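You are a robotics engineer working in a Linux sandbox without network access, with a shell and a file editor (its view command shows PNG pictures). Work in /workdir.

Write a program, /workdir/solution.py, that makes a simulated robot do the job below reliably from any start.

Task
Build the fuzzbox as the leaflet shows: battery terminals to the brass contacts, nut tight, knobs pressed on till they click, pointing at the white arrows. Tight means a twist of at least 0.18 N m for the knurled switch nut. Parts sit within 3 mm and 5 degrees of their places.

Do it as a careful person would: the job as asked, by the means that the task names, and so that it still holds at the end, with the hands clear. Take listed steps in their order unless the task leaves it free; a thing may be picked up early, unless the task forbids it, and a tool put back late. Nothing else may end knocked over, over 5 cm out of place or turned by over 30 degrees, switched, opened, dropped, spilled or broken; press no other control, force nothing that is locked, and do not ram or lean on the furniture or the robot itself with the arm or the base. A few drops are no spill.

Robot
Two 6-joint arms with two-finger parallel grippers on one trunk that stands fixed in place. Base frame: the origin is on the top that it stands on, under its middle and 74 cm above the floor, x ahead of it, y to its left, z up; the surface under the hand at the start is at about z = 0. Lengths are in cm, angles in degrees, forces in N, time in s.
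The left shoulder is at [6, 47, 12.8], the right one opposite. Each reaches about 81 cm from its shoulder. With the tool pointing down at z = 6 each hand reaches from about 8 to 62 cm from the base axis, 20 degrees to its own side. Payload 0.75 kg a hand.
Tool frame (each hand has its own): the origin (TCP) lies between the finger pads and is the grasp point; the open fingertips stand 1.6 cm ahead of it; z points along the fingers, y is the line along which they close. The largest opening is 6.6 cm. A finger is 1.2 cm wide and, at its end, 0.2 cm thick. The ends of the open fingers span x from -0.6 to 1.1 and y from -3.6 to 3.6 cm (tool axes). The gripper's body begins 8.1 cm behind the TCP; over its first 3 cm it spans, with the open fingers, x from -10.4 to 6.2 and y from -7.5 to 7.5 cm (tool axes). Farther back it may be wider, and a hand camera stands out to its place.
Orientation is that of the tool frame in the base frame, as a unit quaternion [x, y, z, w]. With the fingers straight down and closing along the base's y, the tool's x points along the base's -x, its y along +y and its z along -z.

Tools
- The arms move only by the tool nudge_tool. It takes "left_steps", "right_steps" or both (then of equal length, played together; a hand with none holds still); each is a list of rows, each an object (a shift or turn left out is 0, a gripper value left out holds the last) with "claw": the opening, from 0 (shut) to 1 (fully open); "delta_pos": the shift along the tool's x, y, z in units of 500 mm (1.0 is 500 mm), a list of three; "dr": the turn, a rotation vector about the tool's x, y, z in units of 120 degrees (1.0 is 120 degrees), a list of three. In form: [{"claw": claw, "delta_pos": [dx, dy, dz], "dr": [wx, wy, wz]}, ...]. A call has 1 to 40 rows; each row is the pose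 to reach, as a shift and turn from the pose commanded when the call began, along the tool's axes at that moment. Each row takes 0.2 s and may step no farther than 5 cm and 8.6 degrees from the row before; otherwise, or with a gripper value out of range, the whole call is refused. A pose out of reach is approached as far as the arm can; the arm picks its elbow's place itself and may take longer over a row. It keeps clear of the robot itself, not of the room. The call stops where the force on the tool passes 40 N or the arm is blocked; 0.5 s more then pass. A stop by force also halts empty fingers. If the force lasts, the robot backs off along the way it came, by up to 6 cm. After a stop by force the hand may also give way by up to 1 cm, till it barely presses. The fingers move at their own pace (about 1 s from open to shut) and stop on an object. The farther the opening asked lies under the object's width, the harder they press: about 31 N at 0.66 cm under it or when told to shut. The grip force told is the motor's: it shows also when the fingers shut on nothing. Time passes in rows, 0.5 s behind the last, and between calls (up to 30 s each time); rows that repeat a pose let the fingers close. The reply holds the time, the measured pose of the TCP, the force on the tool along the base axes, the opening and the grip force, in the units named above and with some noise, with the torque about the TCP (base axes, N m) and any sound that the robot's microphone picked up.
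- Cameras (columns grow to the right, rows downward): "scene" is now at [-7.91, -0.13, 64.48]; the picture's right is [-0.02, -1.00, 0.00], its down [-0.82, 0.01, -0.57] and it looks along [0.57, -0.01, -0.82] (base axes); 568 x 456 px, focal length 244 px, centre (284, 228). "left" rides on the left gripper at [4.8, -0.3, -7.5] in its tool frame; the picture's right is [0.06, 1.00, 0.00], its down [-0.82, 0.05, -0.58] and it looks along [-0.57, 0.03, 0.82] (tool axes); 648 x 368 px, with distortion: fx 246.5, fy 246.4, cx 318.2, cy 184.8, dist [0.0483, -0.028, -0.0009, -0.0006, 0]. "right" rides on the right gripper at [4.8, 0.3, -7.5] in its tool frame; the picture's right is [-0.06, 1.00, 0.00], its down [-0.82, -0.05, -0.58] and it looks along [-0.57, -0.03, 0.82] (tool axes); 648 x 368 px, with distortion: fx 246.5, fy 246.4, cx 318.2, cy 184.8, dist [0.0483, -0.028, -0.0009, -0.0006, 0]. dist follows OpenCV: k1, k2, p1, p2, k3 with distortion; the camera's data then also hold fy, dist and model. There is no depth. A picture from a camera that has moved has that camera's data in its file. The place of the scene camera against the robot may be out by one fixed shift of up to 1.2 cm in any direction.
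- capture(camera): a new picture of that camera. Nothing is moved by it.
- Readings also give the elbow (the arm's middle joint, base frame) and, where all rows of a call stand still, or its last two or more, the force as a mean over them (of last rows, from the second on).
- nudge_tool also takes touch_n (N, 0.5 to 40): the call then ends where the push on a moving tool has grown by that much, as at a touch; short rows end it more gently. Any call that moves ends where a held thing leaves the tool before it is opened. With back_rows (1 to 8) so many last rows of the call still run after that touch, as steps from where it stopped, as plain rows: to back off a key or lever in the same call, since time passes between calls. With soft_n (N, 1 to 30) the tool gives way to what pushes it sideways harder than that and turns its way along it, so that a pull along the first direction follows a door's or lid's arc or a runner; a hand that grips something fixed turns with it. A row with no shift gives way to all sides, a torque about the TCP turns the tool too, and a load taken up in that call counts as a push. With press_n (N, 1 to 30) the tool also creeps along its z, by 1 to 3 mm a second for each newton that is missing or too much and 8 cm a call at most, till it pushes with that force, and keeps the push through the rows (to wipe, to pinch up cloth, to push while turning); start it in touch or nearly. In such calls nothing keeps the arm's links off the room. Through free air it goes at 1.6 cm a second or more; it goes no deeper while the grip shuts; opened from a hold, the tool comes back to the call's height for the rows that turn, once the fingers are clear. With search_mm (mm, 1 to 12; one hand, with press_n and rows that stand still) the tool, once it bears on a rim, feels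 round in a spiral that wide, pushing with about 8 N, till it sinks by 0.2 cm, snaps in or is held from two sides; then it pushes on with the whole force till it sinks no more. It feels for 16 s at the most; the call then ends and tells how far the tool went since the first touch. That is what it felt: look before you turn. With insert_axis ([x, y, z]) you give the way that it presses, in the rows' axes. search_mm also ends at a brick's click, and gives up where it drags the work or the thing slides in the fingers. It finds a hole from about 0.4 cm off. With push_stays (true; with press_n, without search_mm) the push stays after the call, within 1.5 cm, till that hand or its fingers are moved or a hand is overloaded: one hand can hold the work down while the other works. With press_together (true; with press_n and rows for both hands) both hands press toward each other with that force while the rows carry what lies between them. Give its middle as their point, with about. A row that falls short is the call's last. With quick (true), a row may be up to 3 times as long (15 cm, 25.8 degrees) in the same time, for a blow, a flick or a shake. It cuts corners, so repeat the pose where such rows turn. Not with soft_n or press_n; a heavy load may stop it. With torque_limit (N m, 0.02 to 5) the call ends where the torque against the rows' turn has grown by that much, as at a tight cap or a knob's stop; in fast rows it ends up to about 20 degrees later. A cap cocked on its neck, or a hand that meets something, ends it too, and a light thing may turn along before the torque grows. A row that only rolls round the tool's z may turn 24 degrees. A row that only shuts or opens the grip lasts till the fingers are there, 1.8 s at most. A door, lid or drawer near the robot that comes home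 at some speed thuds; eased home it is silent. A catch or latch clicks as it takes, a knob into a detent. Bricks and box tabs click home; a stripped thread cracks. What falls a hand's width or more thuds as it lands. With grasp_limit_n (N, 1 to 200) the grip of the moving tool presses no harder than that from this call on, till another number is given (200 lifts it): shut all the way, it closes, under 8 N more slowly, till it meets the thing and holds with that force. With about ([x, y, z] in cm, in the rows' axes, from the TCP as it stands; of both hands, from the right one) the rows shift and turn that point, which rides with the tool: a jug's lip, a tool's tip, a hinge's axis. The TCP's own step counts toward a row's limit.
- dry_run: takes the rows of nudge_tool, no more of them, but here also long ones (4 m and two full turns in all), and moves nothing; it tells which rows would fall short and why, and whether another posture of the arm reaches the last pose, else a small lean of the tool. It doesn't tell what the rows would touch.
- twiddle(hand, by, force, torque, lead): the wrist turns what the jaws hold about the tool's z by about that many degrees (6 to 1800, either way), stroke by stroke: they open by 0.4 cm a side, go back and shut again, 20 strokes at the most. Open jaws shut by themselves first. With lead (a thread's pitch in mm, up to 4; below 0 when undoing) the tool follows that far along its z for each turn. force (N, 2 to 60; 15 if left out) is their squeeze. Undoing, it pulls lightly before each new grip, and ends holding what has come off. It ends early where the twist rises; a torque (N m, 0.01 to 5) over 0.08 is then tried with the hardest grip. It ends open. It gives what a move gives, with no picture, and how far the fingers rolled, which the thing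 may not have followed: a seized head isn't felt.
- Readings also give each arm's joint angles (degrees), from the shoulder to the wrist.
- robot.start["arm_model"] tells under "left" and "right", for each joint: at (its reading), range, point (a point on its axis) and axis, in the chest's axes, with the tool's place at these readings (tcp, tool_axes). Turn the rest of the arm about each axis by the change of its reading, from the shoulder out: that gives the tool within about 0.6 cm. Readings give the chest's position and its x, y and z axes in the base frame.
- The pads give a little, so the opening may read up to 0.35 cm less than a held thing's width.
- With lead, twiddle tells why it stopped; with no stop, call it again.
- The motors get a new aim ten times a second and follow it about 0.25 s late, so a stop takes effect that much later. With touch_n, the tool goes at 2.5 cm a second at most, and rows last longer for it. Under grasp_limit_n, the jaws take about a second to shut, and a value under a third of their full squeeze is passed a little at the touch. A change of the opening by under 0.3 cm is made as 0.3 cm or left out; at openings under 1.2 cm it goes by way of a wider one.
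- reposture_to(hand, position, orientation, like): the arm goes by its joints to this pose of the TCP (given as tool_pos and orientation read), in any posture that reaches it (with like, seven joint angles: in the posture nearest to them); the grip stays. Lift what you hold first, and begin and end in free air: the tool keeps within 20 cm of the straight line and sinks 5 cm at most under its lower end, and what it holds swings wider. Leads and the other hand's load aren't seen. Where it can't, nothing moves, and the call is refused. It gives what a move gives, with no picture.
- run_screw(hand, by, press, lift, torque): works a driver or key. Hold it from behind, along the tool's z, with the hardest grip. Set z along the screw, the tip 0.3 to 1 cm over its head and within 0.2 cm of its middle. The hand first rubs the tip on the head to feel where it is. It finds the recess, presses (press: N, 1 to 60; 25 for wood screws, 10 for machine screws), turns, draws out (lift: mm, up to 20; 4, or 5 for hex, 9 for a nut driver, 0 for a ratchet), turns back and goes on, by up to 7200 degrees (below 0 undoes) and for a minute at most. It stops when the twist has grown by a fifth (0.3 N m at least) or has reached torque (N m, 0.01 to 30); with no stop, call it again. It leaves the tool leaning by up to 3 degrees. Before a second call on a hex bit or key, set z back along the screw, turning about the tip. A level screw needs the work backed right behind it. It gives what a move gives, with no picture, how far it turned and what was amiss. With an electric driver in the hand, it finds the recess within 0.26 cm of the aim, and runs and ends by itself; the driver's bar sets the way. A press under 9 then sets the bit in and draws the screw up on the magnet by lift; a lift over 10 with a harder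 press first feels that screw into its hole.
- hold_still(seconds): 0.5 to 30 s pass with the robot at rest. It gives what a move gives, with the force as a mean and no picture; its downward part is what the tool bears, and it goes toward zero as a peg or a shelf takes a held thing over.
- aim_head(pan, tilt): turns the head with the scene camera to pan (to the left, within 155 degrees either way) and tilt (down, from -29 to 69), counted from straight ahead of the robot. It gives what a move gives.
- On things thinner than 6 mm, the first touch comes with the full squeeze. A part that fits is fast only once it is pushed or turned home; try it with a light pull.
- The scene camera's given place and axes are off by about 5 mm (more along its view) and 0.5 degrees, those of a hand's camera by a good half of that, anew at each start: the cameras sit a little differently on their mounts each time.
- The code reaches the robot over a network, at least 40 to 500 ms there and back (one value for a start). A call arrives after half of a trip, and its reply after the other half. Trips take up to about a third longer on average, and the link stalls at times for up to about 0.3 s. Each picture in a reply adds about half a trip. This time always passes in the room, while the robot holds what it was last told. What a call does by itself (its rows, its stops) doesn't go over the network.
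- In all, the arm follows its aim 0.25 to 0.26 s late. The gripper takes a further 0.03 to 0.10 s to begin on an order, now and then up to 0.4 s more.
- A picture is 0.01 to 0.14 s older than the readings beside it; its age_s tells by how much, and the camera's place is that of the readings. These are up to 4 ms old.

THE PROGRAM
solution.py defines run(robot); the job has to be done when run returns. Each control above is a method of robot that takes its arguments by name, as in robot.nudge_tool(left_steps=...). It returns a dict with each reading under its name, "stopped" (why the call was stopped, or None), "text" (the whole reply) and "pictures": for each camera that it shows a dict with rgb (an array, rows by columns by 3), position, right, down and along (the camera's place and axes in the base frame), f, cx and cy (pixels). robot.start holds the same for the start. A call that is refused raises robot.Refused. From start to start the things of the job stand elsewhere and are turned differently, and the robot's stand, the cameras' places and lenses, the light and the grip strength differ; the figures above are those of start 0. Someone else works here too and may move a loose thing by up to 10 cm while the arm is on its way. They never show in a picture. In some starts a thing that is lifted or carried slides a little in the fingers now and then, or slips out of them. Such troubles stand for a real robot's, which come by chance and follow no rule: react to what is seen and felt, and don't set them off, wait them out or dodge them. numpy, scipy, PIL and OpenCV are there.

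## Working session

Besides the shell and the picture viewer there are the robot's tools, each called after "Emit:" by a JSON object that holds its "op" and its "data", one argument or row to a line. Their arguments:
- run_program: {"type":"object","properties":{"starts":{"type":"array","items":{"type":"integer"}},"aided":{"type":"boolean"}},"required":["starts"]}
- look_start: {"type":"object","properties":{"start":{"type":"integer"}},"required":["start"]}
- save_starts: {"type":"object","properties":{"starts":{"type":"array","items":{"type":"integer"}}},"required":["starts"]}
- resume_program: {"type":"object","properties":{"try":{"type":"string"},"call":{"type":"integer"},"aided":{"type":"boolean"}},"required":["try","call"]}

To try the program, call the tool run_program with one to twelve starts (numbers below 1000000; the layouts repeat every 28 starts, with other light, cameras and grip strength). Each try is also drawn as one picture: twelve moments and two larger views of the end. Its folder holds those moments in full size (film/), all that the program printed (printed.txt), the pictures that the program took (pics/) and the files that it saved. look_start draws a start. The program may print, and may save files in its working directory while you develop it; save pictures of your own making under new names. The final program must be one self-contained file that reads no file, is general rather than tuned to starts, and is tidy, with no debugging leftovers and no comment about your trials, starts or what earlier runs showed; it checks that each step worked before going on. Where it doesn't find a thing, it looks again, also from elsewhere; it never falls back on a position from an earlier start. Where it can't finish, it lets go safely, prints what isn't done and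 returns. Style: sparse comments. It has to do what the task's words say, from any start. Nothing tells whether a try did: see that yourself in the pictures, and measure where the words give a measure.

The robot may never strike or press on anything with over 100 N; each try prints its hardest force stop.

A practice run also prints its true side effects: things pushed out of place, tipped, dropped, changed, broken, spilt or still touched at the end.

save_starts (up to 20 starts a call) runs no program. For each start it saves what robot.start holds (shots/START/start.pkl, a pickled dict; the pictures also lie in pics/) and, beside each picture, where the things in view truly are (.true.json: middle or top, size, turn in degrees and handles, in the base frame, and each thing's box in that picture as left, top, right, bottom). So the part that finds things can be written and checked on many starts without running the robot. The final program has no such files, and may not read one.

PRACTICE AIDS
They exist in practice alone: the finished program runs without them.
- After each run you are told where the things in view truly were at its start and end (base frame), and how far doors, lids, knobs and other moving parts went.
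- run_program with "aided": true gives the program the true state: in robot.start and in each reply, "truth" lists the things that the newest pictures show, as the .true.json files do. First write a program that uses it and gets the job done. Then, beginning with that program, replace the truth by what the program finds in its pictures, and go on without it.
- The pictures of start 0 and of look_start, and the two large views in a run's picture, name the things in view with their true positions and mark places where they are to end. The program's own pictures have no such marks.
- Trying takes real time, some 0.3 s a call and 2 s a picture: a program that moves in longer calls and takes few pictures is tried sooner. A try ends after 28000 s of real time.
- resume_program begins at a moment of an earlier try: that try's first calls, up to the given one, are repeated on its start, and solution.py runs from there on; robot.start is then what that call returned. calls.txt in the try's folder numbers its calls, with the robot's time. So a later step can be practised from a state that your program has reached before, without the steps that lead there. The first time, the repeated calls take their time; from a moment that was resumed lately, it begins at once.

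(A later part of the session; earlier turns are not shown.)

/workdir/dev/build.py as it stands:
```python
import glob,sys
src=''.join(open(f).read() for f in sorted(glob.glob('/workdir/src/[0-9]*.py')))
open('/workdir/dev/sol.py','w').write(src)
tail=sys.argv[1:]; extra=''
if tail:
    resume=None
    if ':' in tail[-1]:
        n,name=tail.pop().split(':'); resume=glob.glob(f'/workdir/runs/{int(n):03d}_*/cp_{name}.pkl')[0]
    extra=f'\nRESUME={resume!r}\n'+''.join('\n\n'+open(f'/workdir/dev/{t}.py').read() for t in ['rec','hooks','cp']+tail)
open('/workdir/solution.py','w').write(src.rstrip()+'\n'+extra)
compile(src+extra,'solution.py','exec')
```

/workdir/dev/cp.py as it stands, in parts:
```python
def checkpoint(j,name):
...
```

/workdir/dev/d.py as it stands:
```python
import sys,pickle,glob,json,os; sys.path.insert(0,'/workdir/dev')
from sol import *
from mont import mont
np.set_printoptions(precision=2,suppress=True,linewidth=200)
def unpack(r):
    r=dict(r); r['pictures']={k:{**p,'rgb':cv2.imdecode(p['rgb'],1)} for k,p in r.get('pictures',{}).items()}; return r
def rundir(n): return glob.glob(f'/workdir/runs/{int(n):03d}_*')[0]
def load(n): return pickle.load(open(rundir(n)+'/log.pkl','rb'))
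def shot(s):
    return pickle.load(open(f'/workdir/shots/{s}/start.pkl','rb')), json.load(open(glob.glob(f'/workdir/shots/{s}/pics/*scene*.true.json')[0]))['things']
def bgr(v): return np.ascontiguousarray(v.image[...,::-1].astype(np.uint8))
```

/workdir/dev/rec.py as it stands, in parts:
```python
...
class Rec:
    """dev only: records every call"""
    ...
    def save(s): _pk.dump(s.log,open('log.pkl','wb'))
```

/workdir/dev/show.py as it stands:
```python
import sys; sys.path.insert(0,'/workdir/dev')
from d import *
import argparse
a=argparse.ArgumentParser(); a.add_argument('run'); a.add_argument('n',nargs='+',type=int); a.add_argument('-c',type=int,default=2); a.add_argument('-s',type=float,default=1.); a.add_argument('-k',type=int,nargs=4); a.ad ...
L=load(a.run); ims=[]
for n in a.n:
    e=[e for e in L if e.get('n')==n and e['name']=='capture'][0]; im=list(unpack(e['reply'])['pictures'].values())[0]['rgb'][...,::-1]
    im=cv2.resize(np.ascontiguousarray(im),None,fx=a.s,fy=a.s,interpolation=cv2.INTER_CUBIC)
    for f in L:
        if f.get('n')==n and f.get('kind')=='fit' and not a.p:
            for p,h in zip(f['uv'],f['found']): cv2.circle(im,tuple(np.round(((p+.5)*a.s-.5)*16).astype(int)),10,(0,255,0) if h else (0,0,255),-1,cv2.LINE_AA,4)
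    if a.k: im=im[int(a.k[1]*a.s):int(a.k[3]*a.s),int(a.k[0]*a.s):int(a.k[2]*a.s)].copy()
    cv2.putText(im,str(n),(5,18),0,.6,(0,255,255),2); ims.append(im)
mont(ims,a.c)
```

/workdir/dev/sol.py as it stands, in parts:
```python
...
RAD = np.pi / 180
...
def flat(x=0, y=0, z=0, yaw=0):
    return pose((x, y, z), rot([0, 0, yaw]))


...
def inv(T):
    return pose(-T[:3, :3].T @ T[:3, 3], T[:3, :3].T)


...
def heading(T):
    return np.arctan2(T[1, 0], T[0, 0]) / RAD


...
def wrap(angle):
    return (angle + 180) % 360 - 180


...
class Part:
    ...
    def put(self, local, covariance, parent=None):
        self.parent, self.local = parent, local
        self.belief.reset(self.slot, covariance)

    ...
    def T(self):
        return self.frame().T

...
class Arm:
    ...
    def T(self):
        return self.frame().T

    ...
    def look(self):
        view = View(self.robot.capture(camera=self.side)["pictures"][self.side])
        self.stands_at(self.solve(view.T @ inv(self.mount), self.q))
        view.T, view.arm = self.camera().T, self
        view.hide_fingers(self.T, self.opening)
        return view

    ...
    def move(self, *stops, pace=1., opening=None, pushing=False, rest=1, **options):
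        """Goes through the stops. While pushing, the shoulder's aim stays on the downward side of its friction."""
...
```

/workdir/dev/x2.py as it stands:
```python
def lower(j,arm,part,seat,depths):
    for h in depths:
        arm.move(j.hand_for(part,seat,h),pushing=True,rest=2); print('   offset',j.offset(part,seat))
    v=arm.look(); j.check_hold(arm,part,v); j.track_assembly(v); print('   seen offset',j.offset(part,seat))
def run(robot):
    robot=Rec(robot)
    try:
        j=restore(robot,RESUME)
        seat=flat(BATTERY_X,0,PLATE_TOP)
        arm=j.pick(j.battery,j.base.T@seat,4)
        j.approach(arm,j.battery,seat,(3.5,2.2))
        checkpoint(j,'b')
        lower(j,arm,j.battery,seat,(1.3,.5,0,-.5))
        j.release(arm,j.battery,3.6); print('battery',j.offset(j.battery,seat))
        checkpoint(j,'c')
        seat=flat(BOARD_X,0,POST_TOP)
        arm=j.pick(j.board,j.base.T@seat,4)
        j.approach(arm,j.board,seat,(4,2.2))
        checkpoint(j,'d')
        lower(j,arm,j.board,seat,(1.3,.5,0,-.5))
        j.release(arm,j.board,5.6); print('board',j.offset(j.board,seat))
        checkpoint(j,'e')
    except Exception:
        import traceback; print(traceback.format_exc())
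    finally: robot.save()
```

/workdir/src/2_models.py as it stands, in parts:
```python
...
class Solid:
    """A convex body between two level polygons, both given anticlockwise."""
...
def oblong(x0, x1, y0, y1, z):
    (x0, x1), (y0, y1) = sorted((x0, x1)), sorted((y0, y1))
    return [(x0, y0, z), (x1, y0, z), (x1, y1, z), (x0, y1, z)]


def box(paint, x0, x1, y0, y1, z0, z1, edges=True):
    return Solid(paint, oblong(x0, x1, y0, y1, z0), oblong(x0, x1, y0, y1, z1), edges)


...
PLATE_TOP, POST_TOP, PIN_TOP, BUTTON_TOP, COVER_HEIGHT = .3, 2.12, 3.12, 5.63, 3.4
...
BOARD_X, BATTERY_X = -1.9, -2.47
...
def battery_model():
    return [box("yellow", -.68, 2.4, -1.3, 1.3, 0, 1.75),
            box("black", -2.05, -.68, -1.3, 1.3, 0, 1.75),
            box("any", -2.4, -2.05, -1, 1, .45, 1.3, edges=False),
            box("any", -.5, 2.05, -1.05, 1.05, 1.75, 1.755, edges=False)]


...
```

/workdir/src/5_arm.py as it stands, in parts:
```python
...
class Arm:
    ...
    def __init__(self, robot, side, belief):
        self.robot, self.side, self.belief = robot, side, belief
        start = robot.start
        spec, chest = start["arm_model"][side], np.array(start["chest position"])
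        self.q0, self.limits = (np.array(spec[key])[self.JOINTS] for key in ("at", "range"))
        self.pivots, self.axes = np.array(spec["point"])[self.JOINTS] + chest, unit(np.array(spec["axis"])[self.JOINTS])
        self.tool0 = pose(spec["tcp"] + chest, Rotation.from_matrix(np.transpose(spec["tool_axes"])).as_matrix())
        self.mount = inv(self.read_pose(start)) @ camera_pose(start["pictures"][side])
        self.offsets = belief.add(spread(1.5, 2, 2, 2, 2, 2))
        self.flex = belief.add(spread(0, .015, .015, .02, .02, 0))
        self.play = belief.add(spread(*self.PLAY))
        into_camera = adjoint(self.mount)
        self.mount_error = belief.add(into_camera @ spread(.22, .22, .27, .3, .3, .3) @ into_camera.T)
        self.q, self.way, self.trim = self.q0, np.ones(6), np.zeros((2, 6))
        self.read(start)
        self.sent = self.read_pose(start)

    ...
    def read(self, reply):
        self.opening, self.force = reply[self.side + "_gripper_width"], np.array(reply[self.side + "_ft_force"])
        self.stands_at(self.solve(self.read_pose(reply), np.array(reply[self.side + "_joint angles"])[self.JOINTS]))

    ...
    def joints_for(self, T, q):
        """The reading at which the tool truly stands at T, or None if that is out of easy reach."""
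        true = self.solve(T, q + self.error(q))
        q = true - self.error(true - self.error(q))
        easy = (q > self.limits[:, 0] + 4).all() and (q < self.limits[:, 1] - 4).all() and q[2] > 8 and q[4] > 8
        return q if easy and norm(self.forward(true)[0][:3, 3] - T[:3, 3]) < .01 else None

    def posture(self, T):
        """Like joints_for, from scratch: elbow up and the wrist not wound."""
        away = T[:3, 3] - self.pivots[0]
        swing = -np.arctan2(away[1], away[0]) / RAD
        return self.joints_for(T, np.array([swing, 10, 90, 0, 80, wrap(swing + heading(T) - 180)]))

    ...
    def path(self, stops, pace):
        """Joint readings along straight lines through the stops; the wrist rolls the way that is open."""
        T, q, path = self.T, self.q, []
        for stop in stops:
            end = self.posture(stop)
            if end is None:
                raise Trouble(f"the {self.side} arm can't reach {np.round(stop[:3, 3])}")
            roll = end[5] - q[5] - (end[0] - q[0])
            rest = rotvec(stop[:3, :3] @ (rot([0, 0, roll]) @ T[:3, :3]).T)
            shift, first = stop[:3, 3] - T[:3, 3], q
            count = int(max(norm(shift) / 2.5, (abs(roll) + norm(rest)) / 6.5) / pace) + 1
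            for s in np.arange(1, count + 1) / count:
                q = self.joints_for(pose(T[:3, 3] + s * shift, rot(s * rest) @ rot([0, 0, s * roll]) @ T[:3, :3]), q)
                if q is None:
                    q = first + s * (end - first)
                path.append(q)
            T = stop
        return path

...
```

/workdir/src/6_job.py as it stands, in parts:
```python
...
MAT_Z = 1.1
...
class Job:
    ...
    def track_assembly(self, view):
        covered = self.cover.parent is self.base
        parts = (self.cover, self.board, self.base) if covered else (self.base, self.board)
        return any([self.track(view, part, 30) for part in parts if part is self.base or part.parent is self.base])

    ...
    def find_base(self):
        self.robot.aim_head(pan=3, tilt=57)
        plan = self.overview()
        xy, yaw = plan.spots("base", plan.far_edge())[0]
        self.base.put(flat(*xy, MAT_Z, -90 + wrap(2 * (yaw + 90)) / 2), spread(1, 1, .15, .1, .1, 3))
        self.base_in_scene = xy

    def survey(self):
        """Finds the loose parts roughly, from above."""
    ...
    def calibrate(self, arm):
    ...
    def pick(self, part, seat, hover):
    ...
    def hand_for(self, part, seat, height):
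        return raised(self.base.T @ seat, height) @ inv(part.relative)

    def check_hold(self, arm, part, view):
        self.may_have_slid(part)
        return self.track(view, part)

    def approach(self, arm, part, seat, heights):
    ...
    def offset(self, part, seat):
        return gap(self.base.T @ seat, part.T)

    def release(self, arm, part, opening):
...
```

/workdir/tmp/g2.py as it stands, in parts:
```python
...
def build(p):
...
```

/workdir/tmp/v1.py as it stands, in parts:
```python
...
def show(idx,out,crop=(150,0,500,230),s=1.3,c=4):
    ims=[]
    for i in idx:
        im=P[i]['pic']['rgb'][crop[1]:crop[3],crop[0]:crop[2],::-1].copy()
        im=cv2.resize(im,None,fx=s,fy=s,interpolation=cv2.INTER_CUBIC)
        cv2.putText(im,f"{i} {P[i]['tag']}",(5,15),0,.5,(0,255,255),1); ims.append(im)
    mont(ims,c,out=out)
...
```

```bash
cd /workdir && python3 - <<'E'
s=open('/workdir/src/5_arm.py').read()
s=s.replace('''        self.mount = inv(''','''        self.sense = -np.sign(self.axes[0, 2])
        self.mount = inv(''')
s=s.replace('''        swing = -np.arctan2(away[1], away[0]) / RAD
        return self.joints_for(T, np.array([swing, 10, 90, 0, 80, wrap(swing + heading(T) - 180)]))''','''        bearing = np.arctan2(away[1], away[0]) / RAD
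        roll = wrap(heading(T) - 180 - bearing)
        return self.joints_for(T, np.array([-self.sense * bearing, 10, 90, 0, 80, self.sense * roll]))''')
s=s.replace("roll = end[5] - q[5] - (end[0] - q[0])","roll = self.sense * (end[5] - q[5] - end[0] + q[0])")
open('/workdir/src/5_arm.py','w').write(s)
E
sed -n 1,32p runs/012_start4/printed.txt | cut -c1-150; python3 dev/show.py 12 33 37 42 48 -s 1.5 -k 130 0 530 260
```

```text
[29] t=69.5 left to [34.03 21.33  9.85] yaw -22 err [0.01 0.03 0.35] [-0.33 -0.24 -0.09] f [-3.3  3.3  0.2] w 6.6 
  [30] left battery ok  n=93/99 share=0.94 surprise=0.9 step=[-0.    0.   -0.14 -0.14  0.05 -0.08]
[32] t=78.6 left to [33.6  21.9   5.83] yaw -176 err [-0.01 -0.19  0.05] [ 0.01 -0.21 -0.14] f [ 1.1 -0.8  2.3] w 3.9 
  [33] left battery ok  n=123/126 share=0.98 surprise=1.9 step=[ 0.12  0.02 -0.19  0.06 -0.2   0.08]
[34] t=80.2 left to [33.53 21.88  4.37] yaw -176 err [ 0.02 -0.17  0.05] [-0.15 -0.27 -0.17] f [ 1.2 -1.3  3.2] w 3.9 
[35] t=81.4 left to [33.53 21.88  3.27] yaw -176 err [ 0.03 -0.06  0.08] [-0.13 -0.26 -0.15] f [ 0.2 -0.6  3. ] w 3.9 
  [36] left battery ok  n=107/124 share=0.86 surprise=1.7 step=[ 0.07 -0.   -0.08  0.19  0.06 -0.16]
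gripped 2.55
[38] t=84.9 left to [33.59 21.84  5.36] yaw -176 err [ 0.01 -0.04 -0.29] [-0.02  0.4   0.18] f [-1.5 -0.2 -4.3] w 2.55 
  [39] left battery ok  n=76/82 share=0.93 surprise=0.5 step=[ 0.03  0.   -0.01  0.31  0.09  0.05]
[40] t=89.8 left to [26.47  5.85  7.35] yaw -90 err [ 0.06  0.12 -0.07] [ 0.29 -0.19  0.23] f [ 1.  -1.4  2.5] w 2.55 
  [41] left battery ok  n=53/69 share=0.77 surprise=1.0 step=[ 0.06  0.02 -0.07  0.33 -0.93  0.26]
  [41] left base ok  n=242/275 share=0.88 surprise=1.0 step=[ 0.05  0.02  0.04  0.21  0.02 -0.  ]
[42] t=91.5 left to [26.5   5.86  6.11] yaw -90 err [-0.02  0.15 -0.05] [0.24 0.06 0.35] f [-0.4  0.5  2.4] w 2.55 
  [43] left battery ok  n=57/67 share=0.85 surprise=0.4 step=[ 0.03  0.   -0.04  0.03 -0.48 -0.05]
  [43] left base ok  n=252/298 share=0.85 surprise=0.5 step=[ 0.01  0.02 -0.    0.06  0.01  0.02]
CHECKPOINT b call 43
[44] t=93.4 left to [26.5   5.87  5.24] yaw -90 err [ 0.04  0.04 -0.06] [-0.27  0.06 -0.01] f [0.4 0.6 2. ] w 2.55 
   offset [-0.03  0.04  1.24 -0.06 -0.27 -0.01]
[45] t=94.8 left to [26.5   5.87  4.44] yaw -90 err [ 0.09  0.02 -0.03] [ 0.07 -0.28  0.17] f [ 0.6 -0.8  1.8] w 2.55 
   offset [-0.03  0.1   0.47  0.28  0.07  0.17]
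[46] t=96.1 left to [26.5   5.87  3.94] yaw -90 err [ 0.08 -0.05  0.18] [-0.02 -0.2   0.01] f [ 1.3 -0.7  7. ] w 2.55 
   offset [ 0.05  0.09  0.18  0.2  -0.02  0.01]
[47] t=97.5 left to [26.5   5.87  3.44] yaw -90 err [ 0.08 -0.04  0.45] [-0.02 -0.21  0.02] f [0.2 2.9 8.5] w 2.55 
   offset [ 0.04  0.09 -0.05  0.21 -0.02  0.02]
  [48] left battery ok  n=61/66 share=0.92 surprise=0.8 step=[ 0.06  0.01 -0.09  0.13 -0.56  0.16]
  [48] left base ok  n=242/297 share=0.81 surprise=0.9 step=[ 0.04  0.04  0.01  0.07 -0.11  0.05]
   seen offset [ 0.17  0.06 -0.17  0.44 -0.26  0.  ]
[50] t=100.8 left to [26.57  5.81  6.98] yaw -91 err [ 0.   -0.11 -0.08] [ 0.36 -0.06 -0.09] f [-0.2 -0.4 -4.1] w 3.55 
  [51] left base ok  n=309/341 share=0.91 surprise=1.1 step=[ 0.01 -0.03  0.05  0.01  0.03 -0.05]
  [51] left battery ok  n=102/111 share=0.92 surprise=2.3 step=[-0.16 -0.03  0.22 -0.39  1.54 -0.49]
battery [ 0.02  0.03  0.03  0.05  1.27 -0.49]Traceback (most recent call last):
  File "/workdir/dev/show.py", line 7, in <module>
    e=[e for e in L if e.get('n')==n and e['name']=='capture'][0]; im=list(unpack(e['reply'])['pictures'].values())[0]['rgb'][...,::-1]
      ~~~~~~~~~~~~~~~~~~~~~~~~~~~~~~~~~~~~~~~~~~~~~~~~~~~~~~~~^^^
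IndexError: list index out of range
```

View /workdir/tmp/a.png

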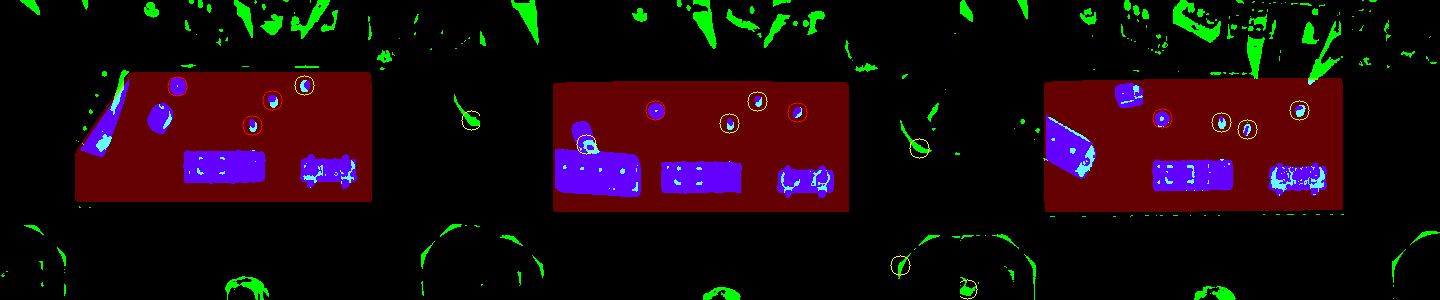

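```bash
cd /workdir && python3 dev/show.py 12 36 43 48 51 -s 1.8 -k 150 0 490 230
```

```text
(no output)
```

View /workdir/tmp/a.png

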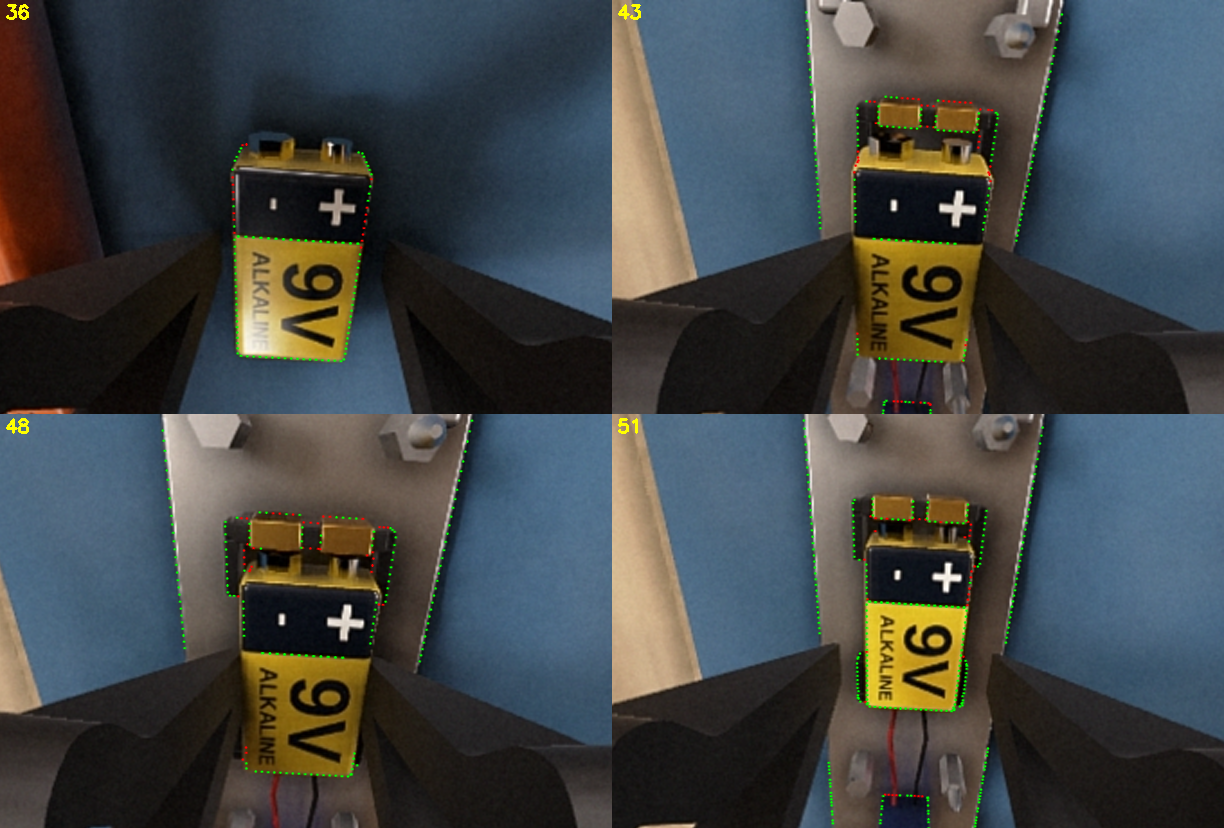

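```bash
cd /workdir && python3 - <<'E'
s=open('/workdir/src/2_models.py').read()
s=s.replace('''    return [box("yellow", -.68, 2.4, -1.3, 1.3, 0, 1.75),
            box("black", -2.05, -.68, -1.3, 1.3, 0, 1.75),
''','''    return [box("yellow", -2.05, 2.4, -1.3, 1.3, 0, 1.67),
            Solid("yellow", oblong(-2.05, 2.4, -1.3, 1.3, 1.67), oblong(-1.97, 2.32, -1.22, 1.22, 1.75)),
            box("black", -1.97, -.68, -1.24, 1.24, 1.75, 1.755),
''')
open('/workdir/src/2_models.py','w').write(s)
s=open('/workdir/src/6_job.py').read()
s=s.replace("self.base.put(flat(*xy, MAT_Z, -90","self.base.put(flat(*xy, MAT_Z + .4, -90")
open('/workdir/src/6_job.py','w').write(s)
open('/workdir/dev/x2.py','w').write('''def lower(j,arm,part,seat,depths):
    for h in depths:
        arm.move(j.hand_for(part,seat,h),pushing=True,rest=2); print('   offset',j.offset(part,seat))
    v=arm.look(); j.check_hold(arm,part,v); j.track_assembly(v); print('   seen offset',j.offset(part,seat))
def run(robot):
    robot=Rec(robot)
    try:
        j=Job(robot); j._start=robot.start
        j.find_base()
        for a in (j.right,j.left): j.calibrate(a)
        j.survey()
        checkpoint(j,'a')
        for part,seat,hs,ds,op in ((j.battery,flat(BATTERY_X,0,PLATE_TOP),(3.5,2.2),(1.3,.5,0,-.2),3.6),
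              (j.board,flat(BOARD_X,0,POST_TOP),(4,2.2),(1.3,.5,0,-.2),5.6),(j.cover,flat(0,0,PLATE_TOP),(6.3,4),(2.6,1.8,1.2,.5,0,-.2),6.6)):
            arm=j.pick(part,j.base.T@seat,hs[0])
            j.approach(arm,part,seat,hs)
            checkpoint(j,part.name[:3]+'0')
            lower(j,arm,part,seat,ds)
            j.release(arm,part,op); print(part.name,j.offset(part,seat))
            checkpoint(j,part.name[:3]+'1')
    except Exception:
        import traceback; print(traceback.format_exc())
    finally: robot.save()
''')
E
python3 dev/build.py x2
```

```text
(no output)
```

Emit:
{"op": "run_program", "data": {
  "starts": [4],
  "aided": true
}}

```text
start 4: the program ran to its end; ended at 156 s after 95 calls; force stops 0; side effects: none; picture: runs/013_start4/film.png
truly, at the start (base frame, cm): yellow pedal battery middle [35.0, 22.1, 2.0], turned -177.0 degrees; fuzz circuit board middle [26.5, -17.0, 3.6], turned -90.0 degrees; orange pedal cover middle [32.7, 29.5, 2.8], turned 4.0 degrees; knurled switch nut middle [38.5, 10.0, 1.7], turned -90.0 degrees; black pedal knob middle [37.5, -2.0, 2.0], turned -65.0 degrees; black pedal knob middle [41.9, -6.8, 2.0], turned 86.0 degrees; black pedal knob middle [38.6, -16.3, 2.0], turned -95.0 degrees; pedal base middle [27.5, 4.0, 4.1], turned -90.0 degrees; pedal parts board middle [34.0, 4.0, 1.1], turned -90.0 degrees; fuzzbox leaflet middle [60.0, 3.7, 13.3], turned -89.0 degrees; teal t-shirt middle [59.2, -34.8, 4.4], its own corners (two of the hem, then the upper outer ends) [[49.8, -35.6, 0.3], [60.2, -32.9, 0.2], [51.1, -47.6, 1.2], [52.3, -28.8, 0.1]], the middle of its top edge [70.2, -38.0, 0.5], 12% lying open
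truly, at the end (base frame, cm): fuzz circuit board middle [27.4, 5.9, 5.0], turned -90.0 degrees; orange pedal cover middle [27.5, 4.0, 3.4], turned -90.0 degrees; knurled switch nut middle [38.5, 10.0, 1.7], turned -90.0 degrees; black pedal knob middle [37.5, -2.0, 2.0], turned -65.0 degrees; black pedal knob middle [41.9, -6.8, 2.0], turned 86.0 degrees; black pedal knob middle [38.6, -16.3, 2.0], turned -95.0 degrees; pedal base middle [27.5, 4.0, 4.1], turned -90.0 degrees; pedal parts board middle [34.0, 4.0, 1.1], turned -90.0 degrees; fuzzbox leaflet middle [60.0, 3.7, 13.3], turned -89.0 degrees; teal t-shirt middle [59.2, -34.8, 4.4], its own corners (two of the hem, then the upper outer ends) [[49.8, -35.6, 0.3], [60.2, -32.9, 0.2], [51.1, -47.6, 1.2], [52.3, -28.8, 0.1]], the middle of its top edge [70.2, -38.0, 0.5], 12% lying open
0.01]
  [83] left base BAD n=0/0 share=0.00 surprise=0.0 step=[0. 0. 0. 0. 0. 0.]
  [83] left circuit board BAD n=0/0 share=0.00 surprise=0.0 step=[0. 0. 0. 0. 0. 0.]
[84] t=142.8 left to [26.33  3.64  9.26] yaw -91 err [ 0.11  0.   -0.09] [ 0.35 -0.44 -0.08] f [ 0.  -1.1  2.2] w 5.74 
  [85] left cover ok  n=186/201 share=0.93 surprise=0.3 step=[ 0.01  0.01 -0.    0.17  0.04  0.01]
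  [85] left base BAD n=0/0 share=0.00 surprise=0.0 step=[0. 0. 0. 0. 0. 0.]
  [85] left circuit board BAD n=0/0 share=0.00 surprise=0.0 step=[0. 0. 0. 0. 0. 0.]
CHECKPOINT cov0 call 85
[86] t=144.7 left to [26.33  3.65  7.87] yaw -91 err [ 0.06  0.04 -0.03] [ 0.46 -0.05 -0.04] f [-0.8 -1.5  1.4] w 5.74 
   offset [-0.06  0.07  2.57  0.04  0.46 -0.05]
[87] t=146.1 left to [26.33  3.65  7.07] yaw -91 err [0.08 0.05 0.04] [ 0.46 -0.05 -0.03] f [ 0.3 -0.8  1. ] w 5.74 
   offset [-0.07  0.09  1.84  0.05  0.46 -0.03]
[88] t=147.5 left to [26.33  3.65  6.47] yaw -91 err [0.08 0.05 0.06] [ 0.46 -0.06 -0.01] f [ 0.5 -1.3  1.9] w 5.74 
   offset [-0.08  0.09  1.27  0.05  0.46 -0.01]
[89] t=148.8 left to [26.33  3.65  5.77] yaw -91 err [0.07 0.09 0.07] [0.38 0.02 0.01] f [ 0.7 -2.4  1.5] w 5.74 
   offset [-0.12  0.07  0.57 -0.02  0.38  0.  ]
[90] t=150.2 left to [26.33  3.65  5.27] yaw -91 err [0.01 0.02 0.09] [ 0.31 -0.07  0.02] f [ 1.3 -1.2  1.3] w 5.74 
   offset [-0.04  0.01  0.09  0.07  0.31  0.02]
[91] t=151.6 left to [26.33  3.65  5.07] yaw -91 err [0.01 0.01 0.16] [ 0.31 -0.07  0.02] f [ 1.4 -1.5  2.9] w 5.74 
   offset [-0.03  0.01 -0.04  0.07  0.31  0.02]
  [92] left cover ok  n=176/192 share=0.92 surprise=0.3 step=[ 0.02 -0.    0.01 -0.1  -0.53  0.03]
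  [92] left base ok  n=40/49 share=0.82 surprise=1.2 step=[ 0.08  0.05 -0.02  0.03 -0.11  0.05]
  [92] left circuit board ok  n=35/50 share=0.70 surprise=3.7 step=[-0.03 -0.03  0.2   0.08 -0.15  0.14]
   seen offset [ 0.03 -0.04 -0.11  0.03 -0.05 -0.11]
[94] t=155.0 left to [26.3   3.69  8.57] yaw -91 err [ 0.06  0.08 -0.01] [ 0.13 -0.14  0.  ] f [ 0.8  0.5 -3.6] w 6.6 
  [95] left cover ok  n=216/217 share=1.00 surprise=0.6 step=[-0.03 -0.05  0.03 -0.46 -0.07 -0.07]
  [95] left circuit board BAD n=28/36 share=0.78 surprise=1.7 step=[ 0.02 -0.04  0.08 -0.03 -0.   -0.15]
  [95] left base BAD n=27/31 share=0.87 surprise=1.0 step=[ 0.01 -0.03 -0.05 -0.02  0.03 -0.03]
  [95] left cover ok  n=215/216 share=1.00 surprise=0.1 step=[-0.   -0.    0.   -0.04  0.   -0.  ]
cover [ 0.02 -0.07 -0.07 -0.43 -0.14 -0.18]
CHECKPOINT cov1 call 95
```

```bash
cd /workdir && sed -i 's/MAT_Z + .4, -90/MAT_Z + .32, -90/' src/6_job.py
sed -n '/CHECKPOINT bat1/,/\[83\]/p' runs/013_start4/printed.txt | cut -c1-140; python3 dev/show.py 13 62 64 69 95 -s 1.2 -k 60 0 590 280
```

```text
CHECKPOINT bat1 call 47
[48] t=88.5 left to [27. 35. 20.] yaw -30 err [-0.29 -0.07 -0.28] [-0.72  0.15  0.06] f [ 4.  -2.8  1.5] w 6.6 
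[49] t=91.5 right to [ 25.1 -16.4  14. ] yaw 90 err [0.13 0.3  0.4 ] [ 0.39 -0.58  0.4 ] f [-1.8 -3.1 -1.1] w 6.6 
  [50] right circuit board ok  n=224/231 share=0.97 surprise=0.6 step=[ 0.    0.   -0.08 -0.2  -0.27  0.  ]
[51] t=94.8 right to [ 25.19 -16.67   6.87] yaw 90 err [-0.07  0.15  0.32] [ 0.3  -0.36  0.21] f [-0.2  0.3  2.5] w 5.7 
  [52] right circuit board ok  n=293/311 share=0.94 surprise=1.4 step=[ 0.04  0.08  0.01 -0.15  0.2  -0.12]
[53] t=96.7 right to [ 25.25 -16.72   4.47] yaw 90 err [-0.03  0.1   0.16] [0.32 0.07 0.12] f [0.7 1.8 2.4] w 5.7 
[54] t=97.9 right to [ 25.25 -16.72   3.37] yaw 90 err [ 0.04 -0.04  0.14] [ 0.09 -0.31 -0.4 ] f [1.1 0.4 2.6] w 5.7 
  [55] right circuit board ok  n=307/334 share=0.92 surprise=1.2 step=[ 0.    0.05  0.03  0.19  0.18 -0.07]
gripped 4.3
[57] t=101.7 right to [ 25.27 -16.77   5.4 ] yaw 89 err [-0.05 -0.05 -0.03] [-0.    0.   -0.01] f [-0.8  0.3 -4.2] w 4.3 
  [58] right circuit board ok  n=274/302 share=0.91 surprise=0.7 step=[ 0.02  0.02  0.05  0.19  0.05 -0.1 ]
[59] t=105.8 right to [26.34  6.13  8.84] yaw 89 err [0.04 0.01 1.62] [ 1.23 -0.71 -0.09] f [0.4 0.3 0.3] w 4.3 
  [60] right circuit board ok  n=270/298 share=0.91 surprise=0.2 step=[-0.01  0.   -0.02  0.05  0.17  0.04]
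  [60] right base BAD n=0/0 share=0.00 surprise=0.0 step=[0. 0. 0. 0. 0. 0.]
[61] t=107.7 right to [26.34  6.12  7.05] yaw 89 err [-0.03 -0.09 -0.26] [-0.14 -0.01 -0.08] f [0.9 0.7 1.7] w 4.3 
  [62] right circuit board ok  n=273/300 share=0.91 surprise=0.2 step=[ 0.01 -0.    0.02 -0.01 -0.24 -0.02]
  [62] right base BAD n=0/0 share=0.00 surprise=0.0 step=[0. 0. 0. 0. 0. 0.]
CHECKPOINT cir0 call 62
[63] t=109.8 right to [26.34  6.13  6.13] yaw 89 err [ 0.07 -0.04 -0.25] [-0.2   0.17  0.23] f [-1.4 -2.2  0.9] w 4.3 
   offset [ 0.05  0.07  1.06 -0.17 -0.2   0.23]
[64] t=111.2 right to [26.34  6.13  5.33] yaw 89 err [ 0.03  0.06 -0.16] [-0.05 -0.   -0.  ] f [1.9 1.4 2.9] w 4.3 
   offset [-0.06  0.03  0.34  0.   -0.05 -0.  ]
[65] t=112.6 right to [26.34  6.13  4.83] yaw 89 err [0.03 0.11 0.09] [-0.05 -0.01 -0.02] f [ 2.6  5.  12.4] w 4.3 
   offset [-0.1   0.03  0.09  0.01 -0.05 -0.02]
[66] t=114.0 right to [26.34  6.13  4.63] yaw 89 err [0.03 0.1  0.29] [ 0.11 -0.01 -0.11] f [ 1.7  5.6 14.3] w 4.3 
   offset [-0.11  0.03  0.09  0.01  0.11 -0.11]
  [67] right circuit board ok  n=227/237 share=0.96 surprise=0.2 step=[-0.01  0.   -0.   -0.1   0.06  0.03]
  [67] right base ok  n=94/94 share=1.00 surprise=1.3 step=[-0.04  0.04  0.01  0.02  0.29 -0.14]
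   seen offset [-0.12 -0.07  0.07 -0.03 -0.05  0.13]
[69] t=117.4 right to [26.26  6.09  7.86] yaw 90 err [-0.08  0.02 -0.03] [ 0.12  0.08 -0.17] f [ 1.7  4.1 -1.3] w 5.61 
  [70] right base ok  n=133/133 share=1.00 surprise=1.6 step=[ 0.01 -0.03  0.12 -0.04  0.03  0.03]
  [70] right circuit board ok  n=266/284 share=0.94 surprise=0.7 step=[-0.02 -0.   -0.11 -0.2   0.12  0.01]
  [70] right circuit board ok  n=265/283 share=0.94 surprise=0.2 step=[-0.    0.   -0.01 -0.    0.01  0.  ]
circuit board [-0.14 -0.08 -0.04 -0.22  0.08  0.14]
CHECKPOINT cir1 call 70
[71] t=122.1 right to [ 27. -35.  20.] yaw 30 err [-0.2   0.27 -0.05] [0.49 0.66 0.32] f [3.9 2.7 1.3] w 6.6 
[72] t=124.3 left to [33.1  29.88 13.5 ] yaw 5 err [-0.11 -0.08 -0.15] [-0.18  0.21 -0.1 ] f [-4.2  3.6 -1.1] w 6.6 
  [73] left cover BAD n=135/221 share=0.61 surprise=0.7 step=[-0.    0.01 -0.16  3.12  0.02 -0.01]
  [73] left cover ok  n=197/198 share=0.99 surprise=0.5 step=[-0.    0.   -0.17 -0.83 -0.15 -0.  ]
[74] t=129.6 left to [31.92 29.34  7.35] yaw 4 err [ 0.08 -0.09  0.1 ] [-0.26 -0.02  0.36] f [2.  0.8 3.3] w 6.6 
  [75] left cover ok  n=224/227 share=0.99 surprise=1.5 step=[ 0.09  0.07 -0.    0.19 -0.26  0.04]
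[76] t=131.2 left to [31.99 29.39  5.65] yaw 4 err [ 0.02 -0.11  0.  ] [-0.32  0.1   0.04] f [ 1.  -0.9  3.2] w 6.6 
[77] t=132.4 left to [31.99 29.39  4.55] yaw 4 err [-0.02 -0.11  0.03] [-0.16 -0.14  0.08] f [ 1.  -0.5  2.5] w 6.6 
  [78] left cover ok  n=158/209 share=0.76 surprise=1.3 step=[0.02 0.05 0.01 0.17 0.07 0.07]
gripped 5.74
[80] t=136.0 left to [31.96 29.29  6.54] yaw 4 err [ 0.02 -0.02 -0.27] [ 0.3   0.39 -0.05] f [ 0.4 -0.5 -6.4] w 5.74 
  [81] left cover ok  n=133/203 share=0.66 surprise=1.5 step=[ 0.06 -0.02  0.06 -0.96 -0.67  0.12]
[82] t=141.1 left to [26.32  3.63 11.53] yaw -91 err [ 0.24  0.18 -0.17] [ 0.77 -0.28 -0.12] f [-3.3  6.9 -2.6] w 5.74 
  [83] left cover ok  n=187/200 share=0.94 surprise=0.9 step=[-0.03  0.03 -0.03  0.72  0.65 -0.01]Traceback (most recent call last):
  File "/workdir/dev/show.py", line 7, in <module>
    e=[e for e in L if e.get('n')==n and e['name']=='capture'][0]; im=list(unpack(e['reply'])['pictures'].values())[0]['rgb'][...,::-1]
      ~~~~~~~~~~~~~~~~~~~~~~~~~~~~~~~~~~~~~~~~~~~~~~~~~~~~~~~~^^^
IndexError: list index out of range
```

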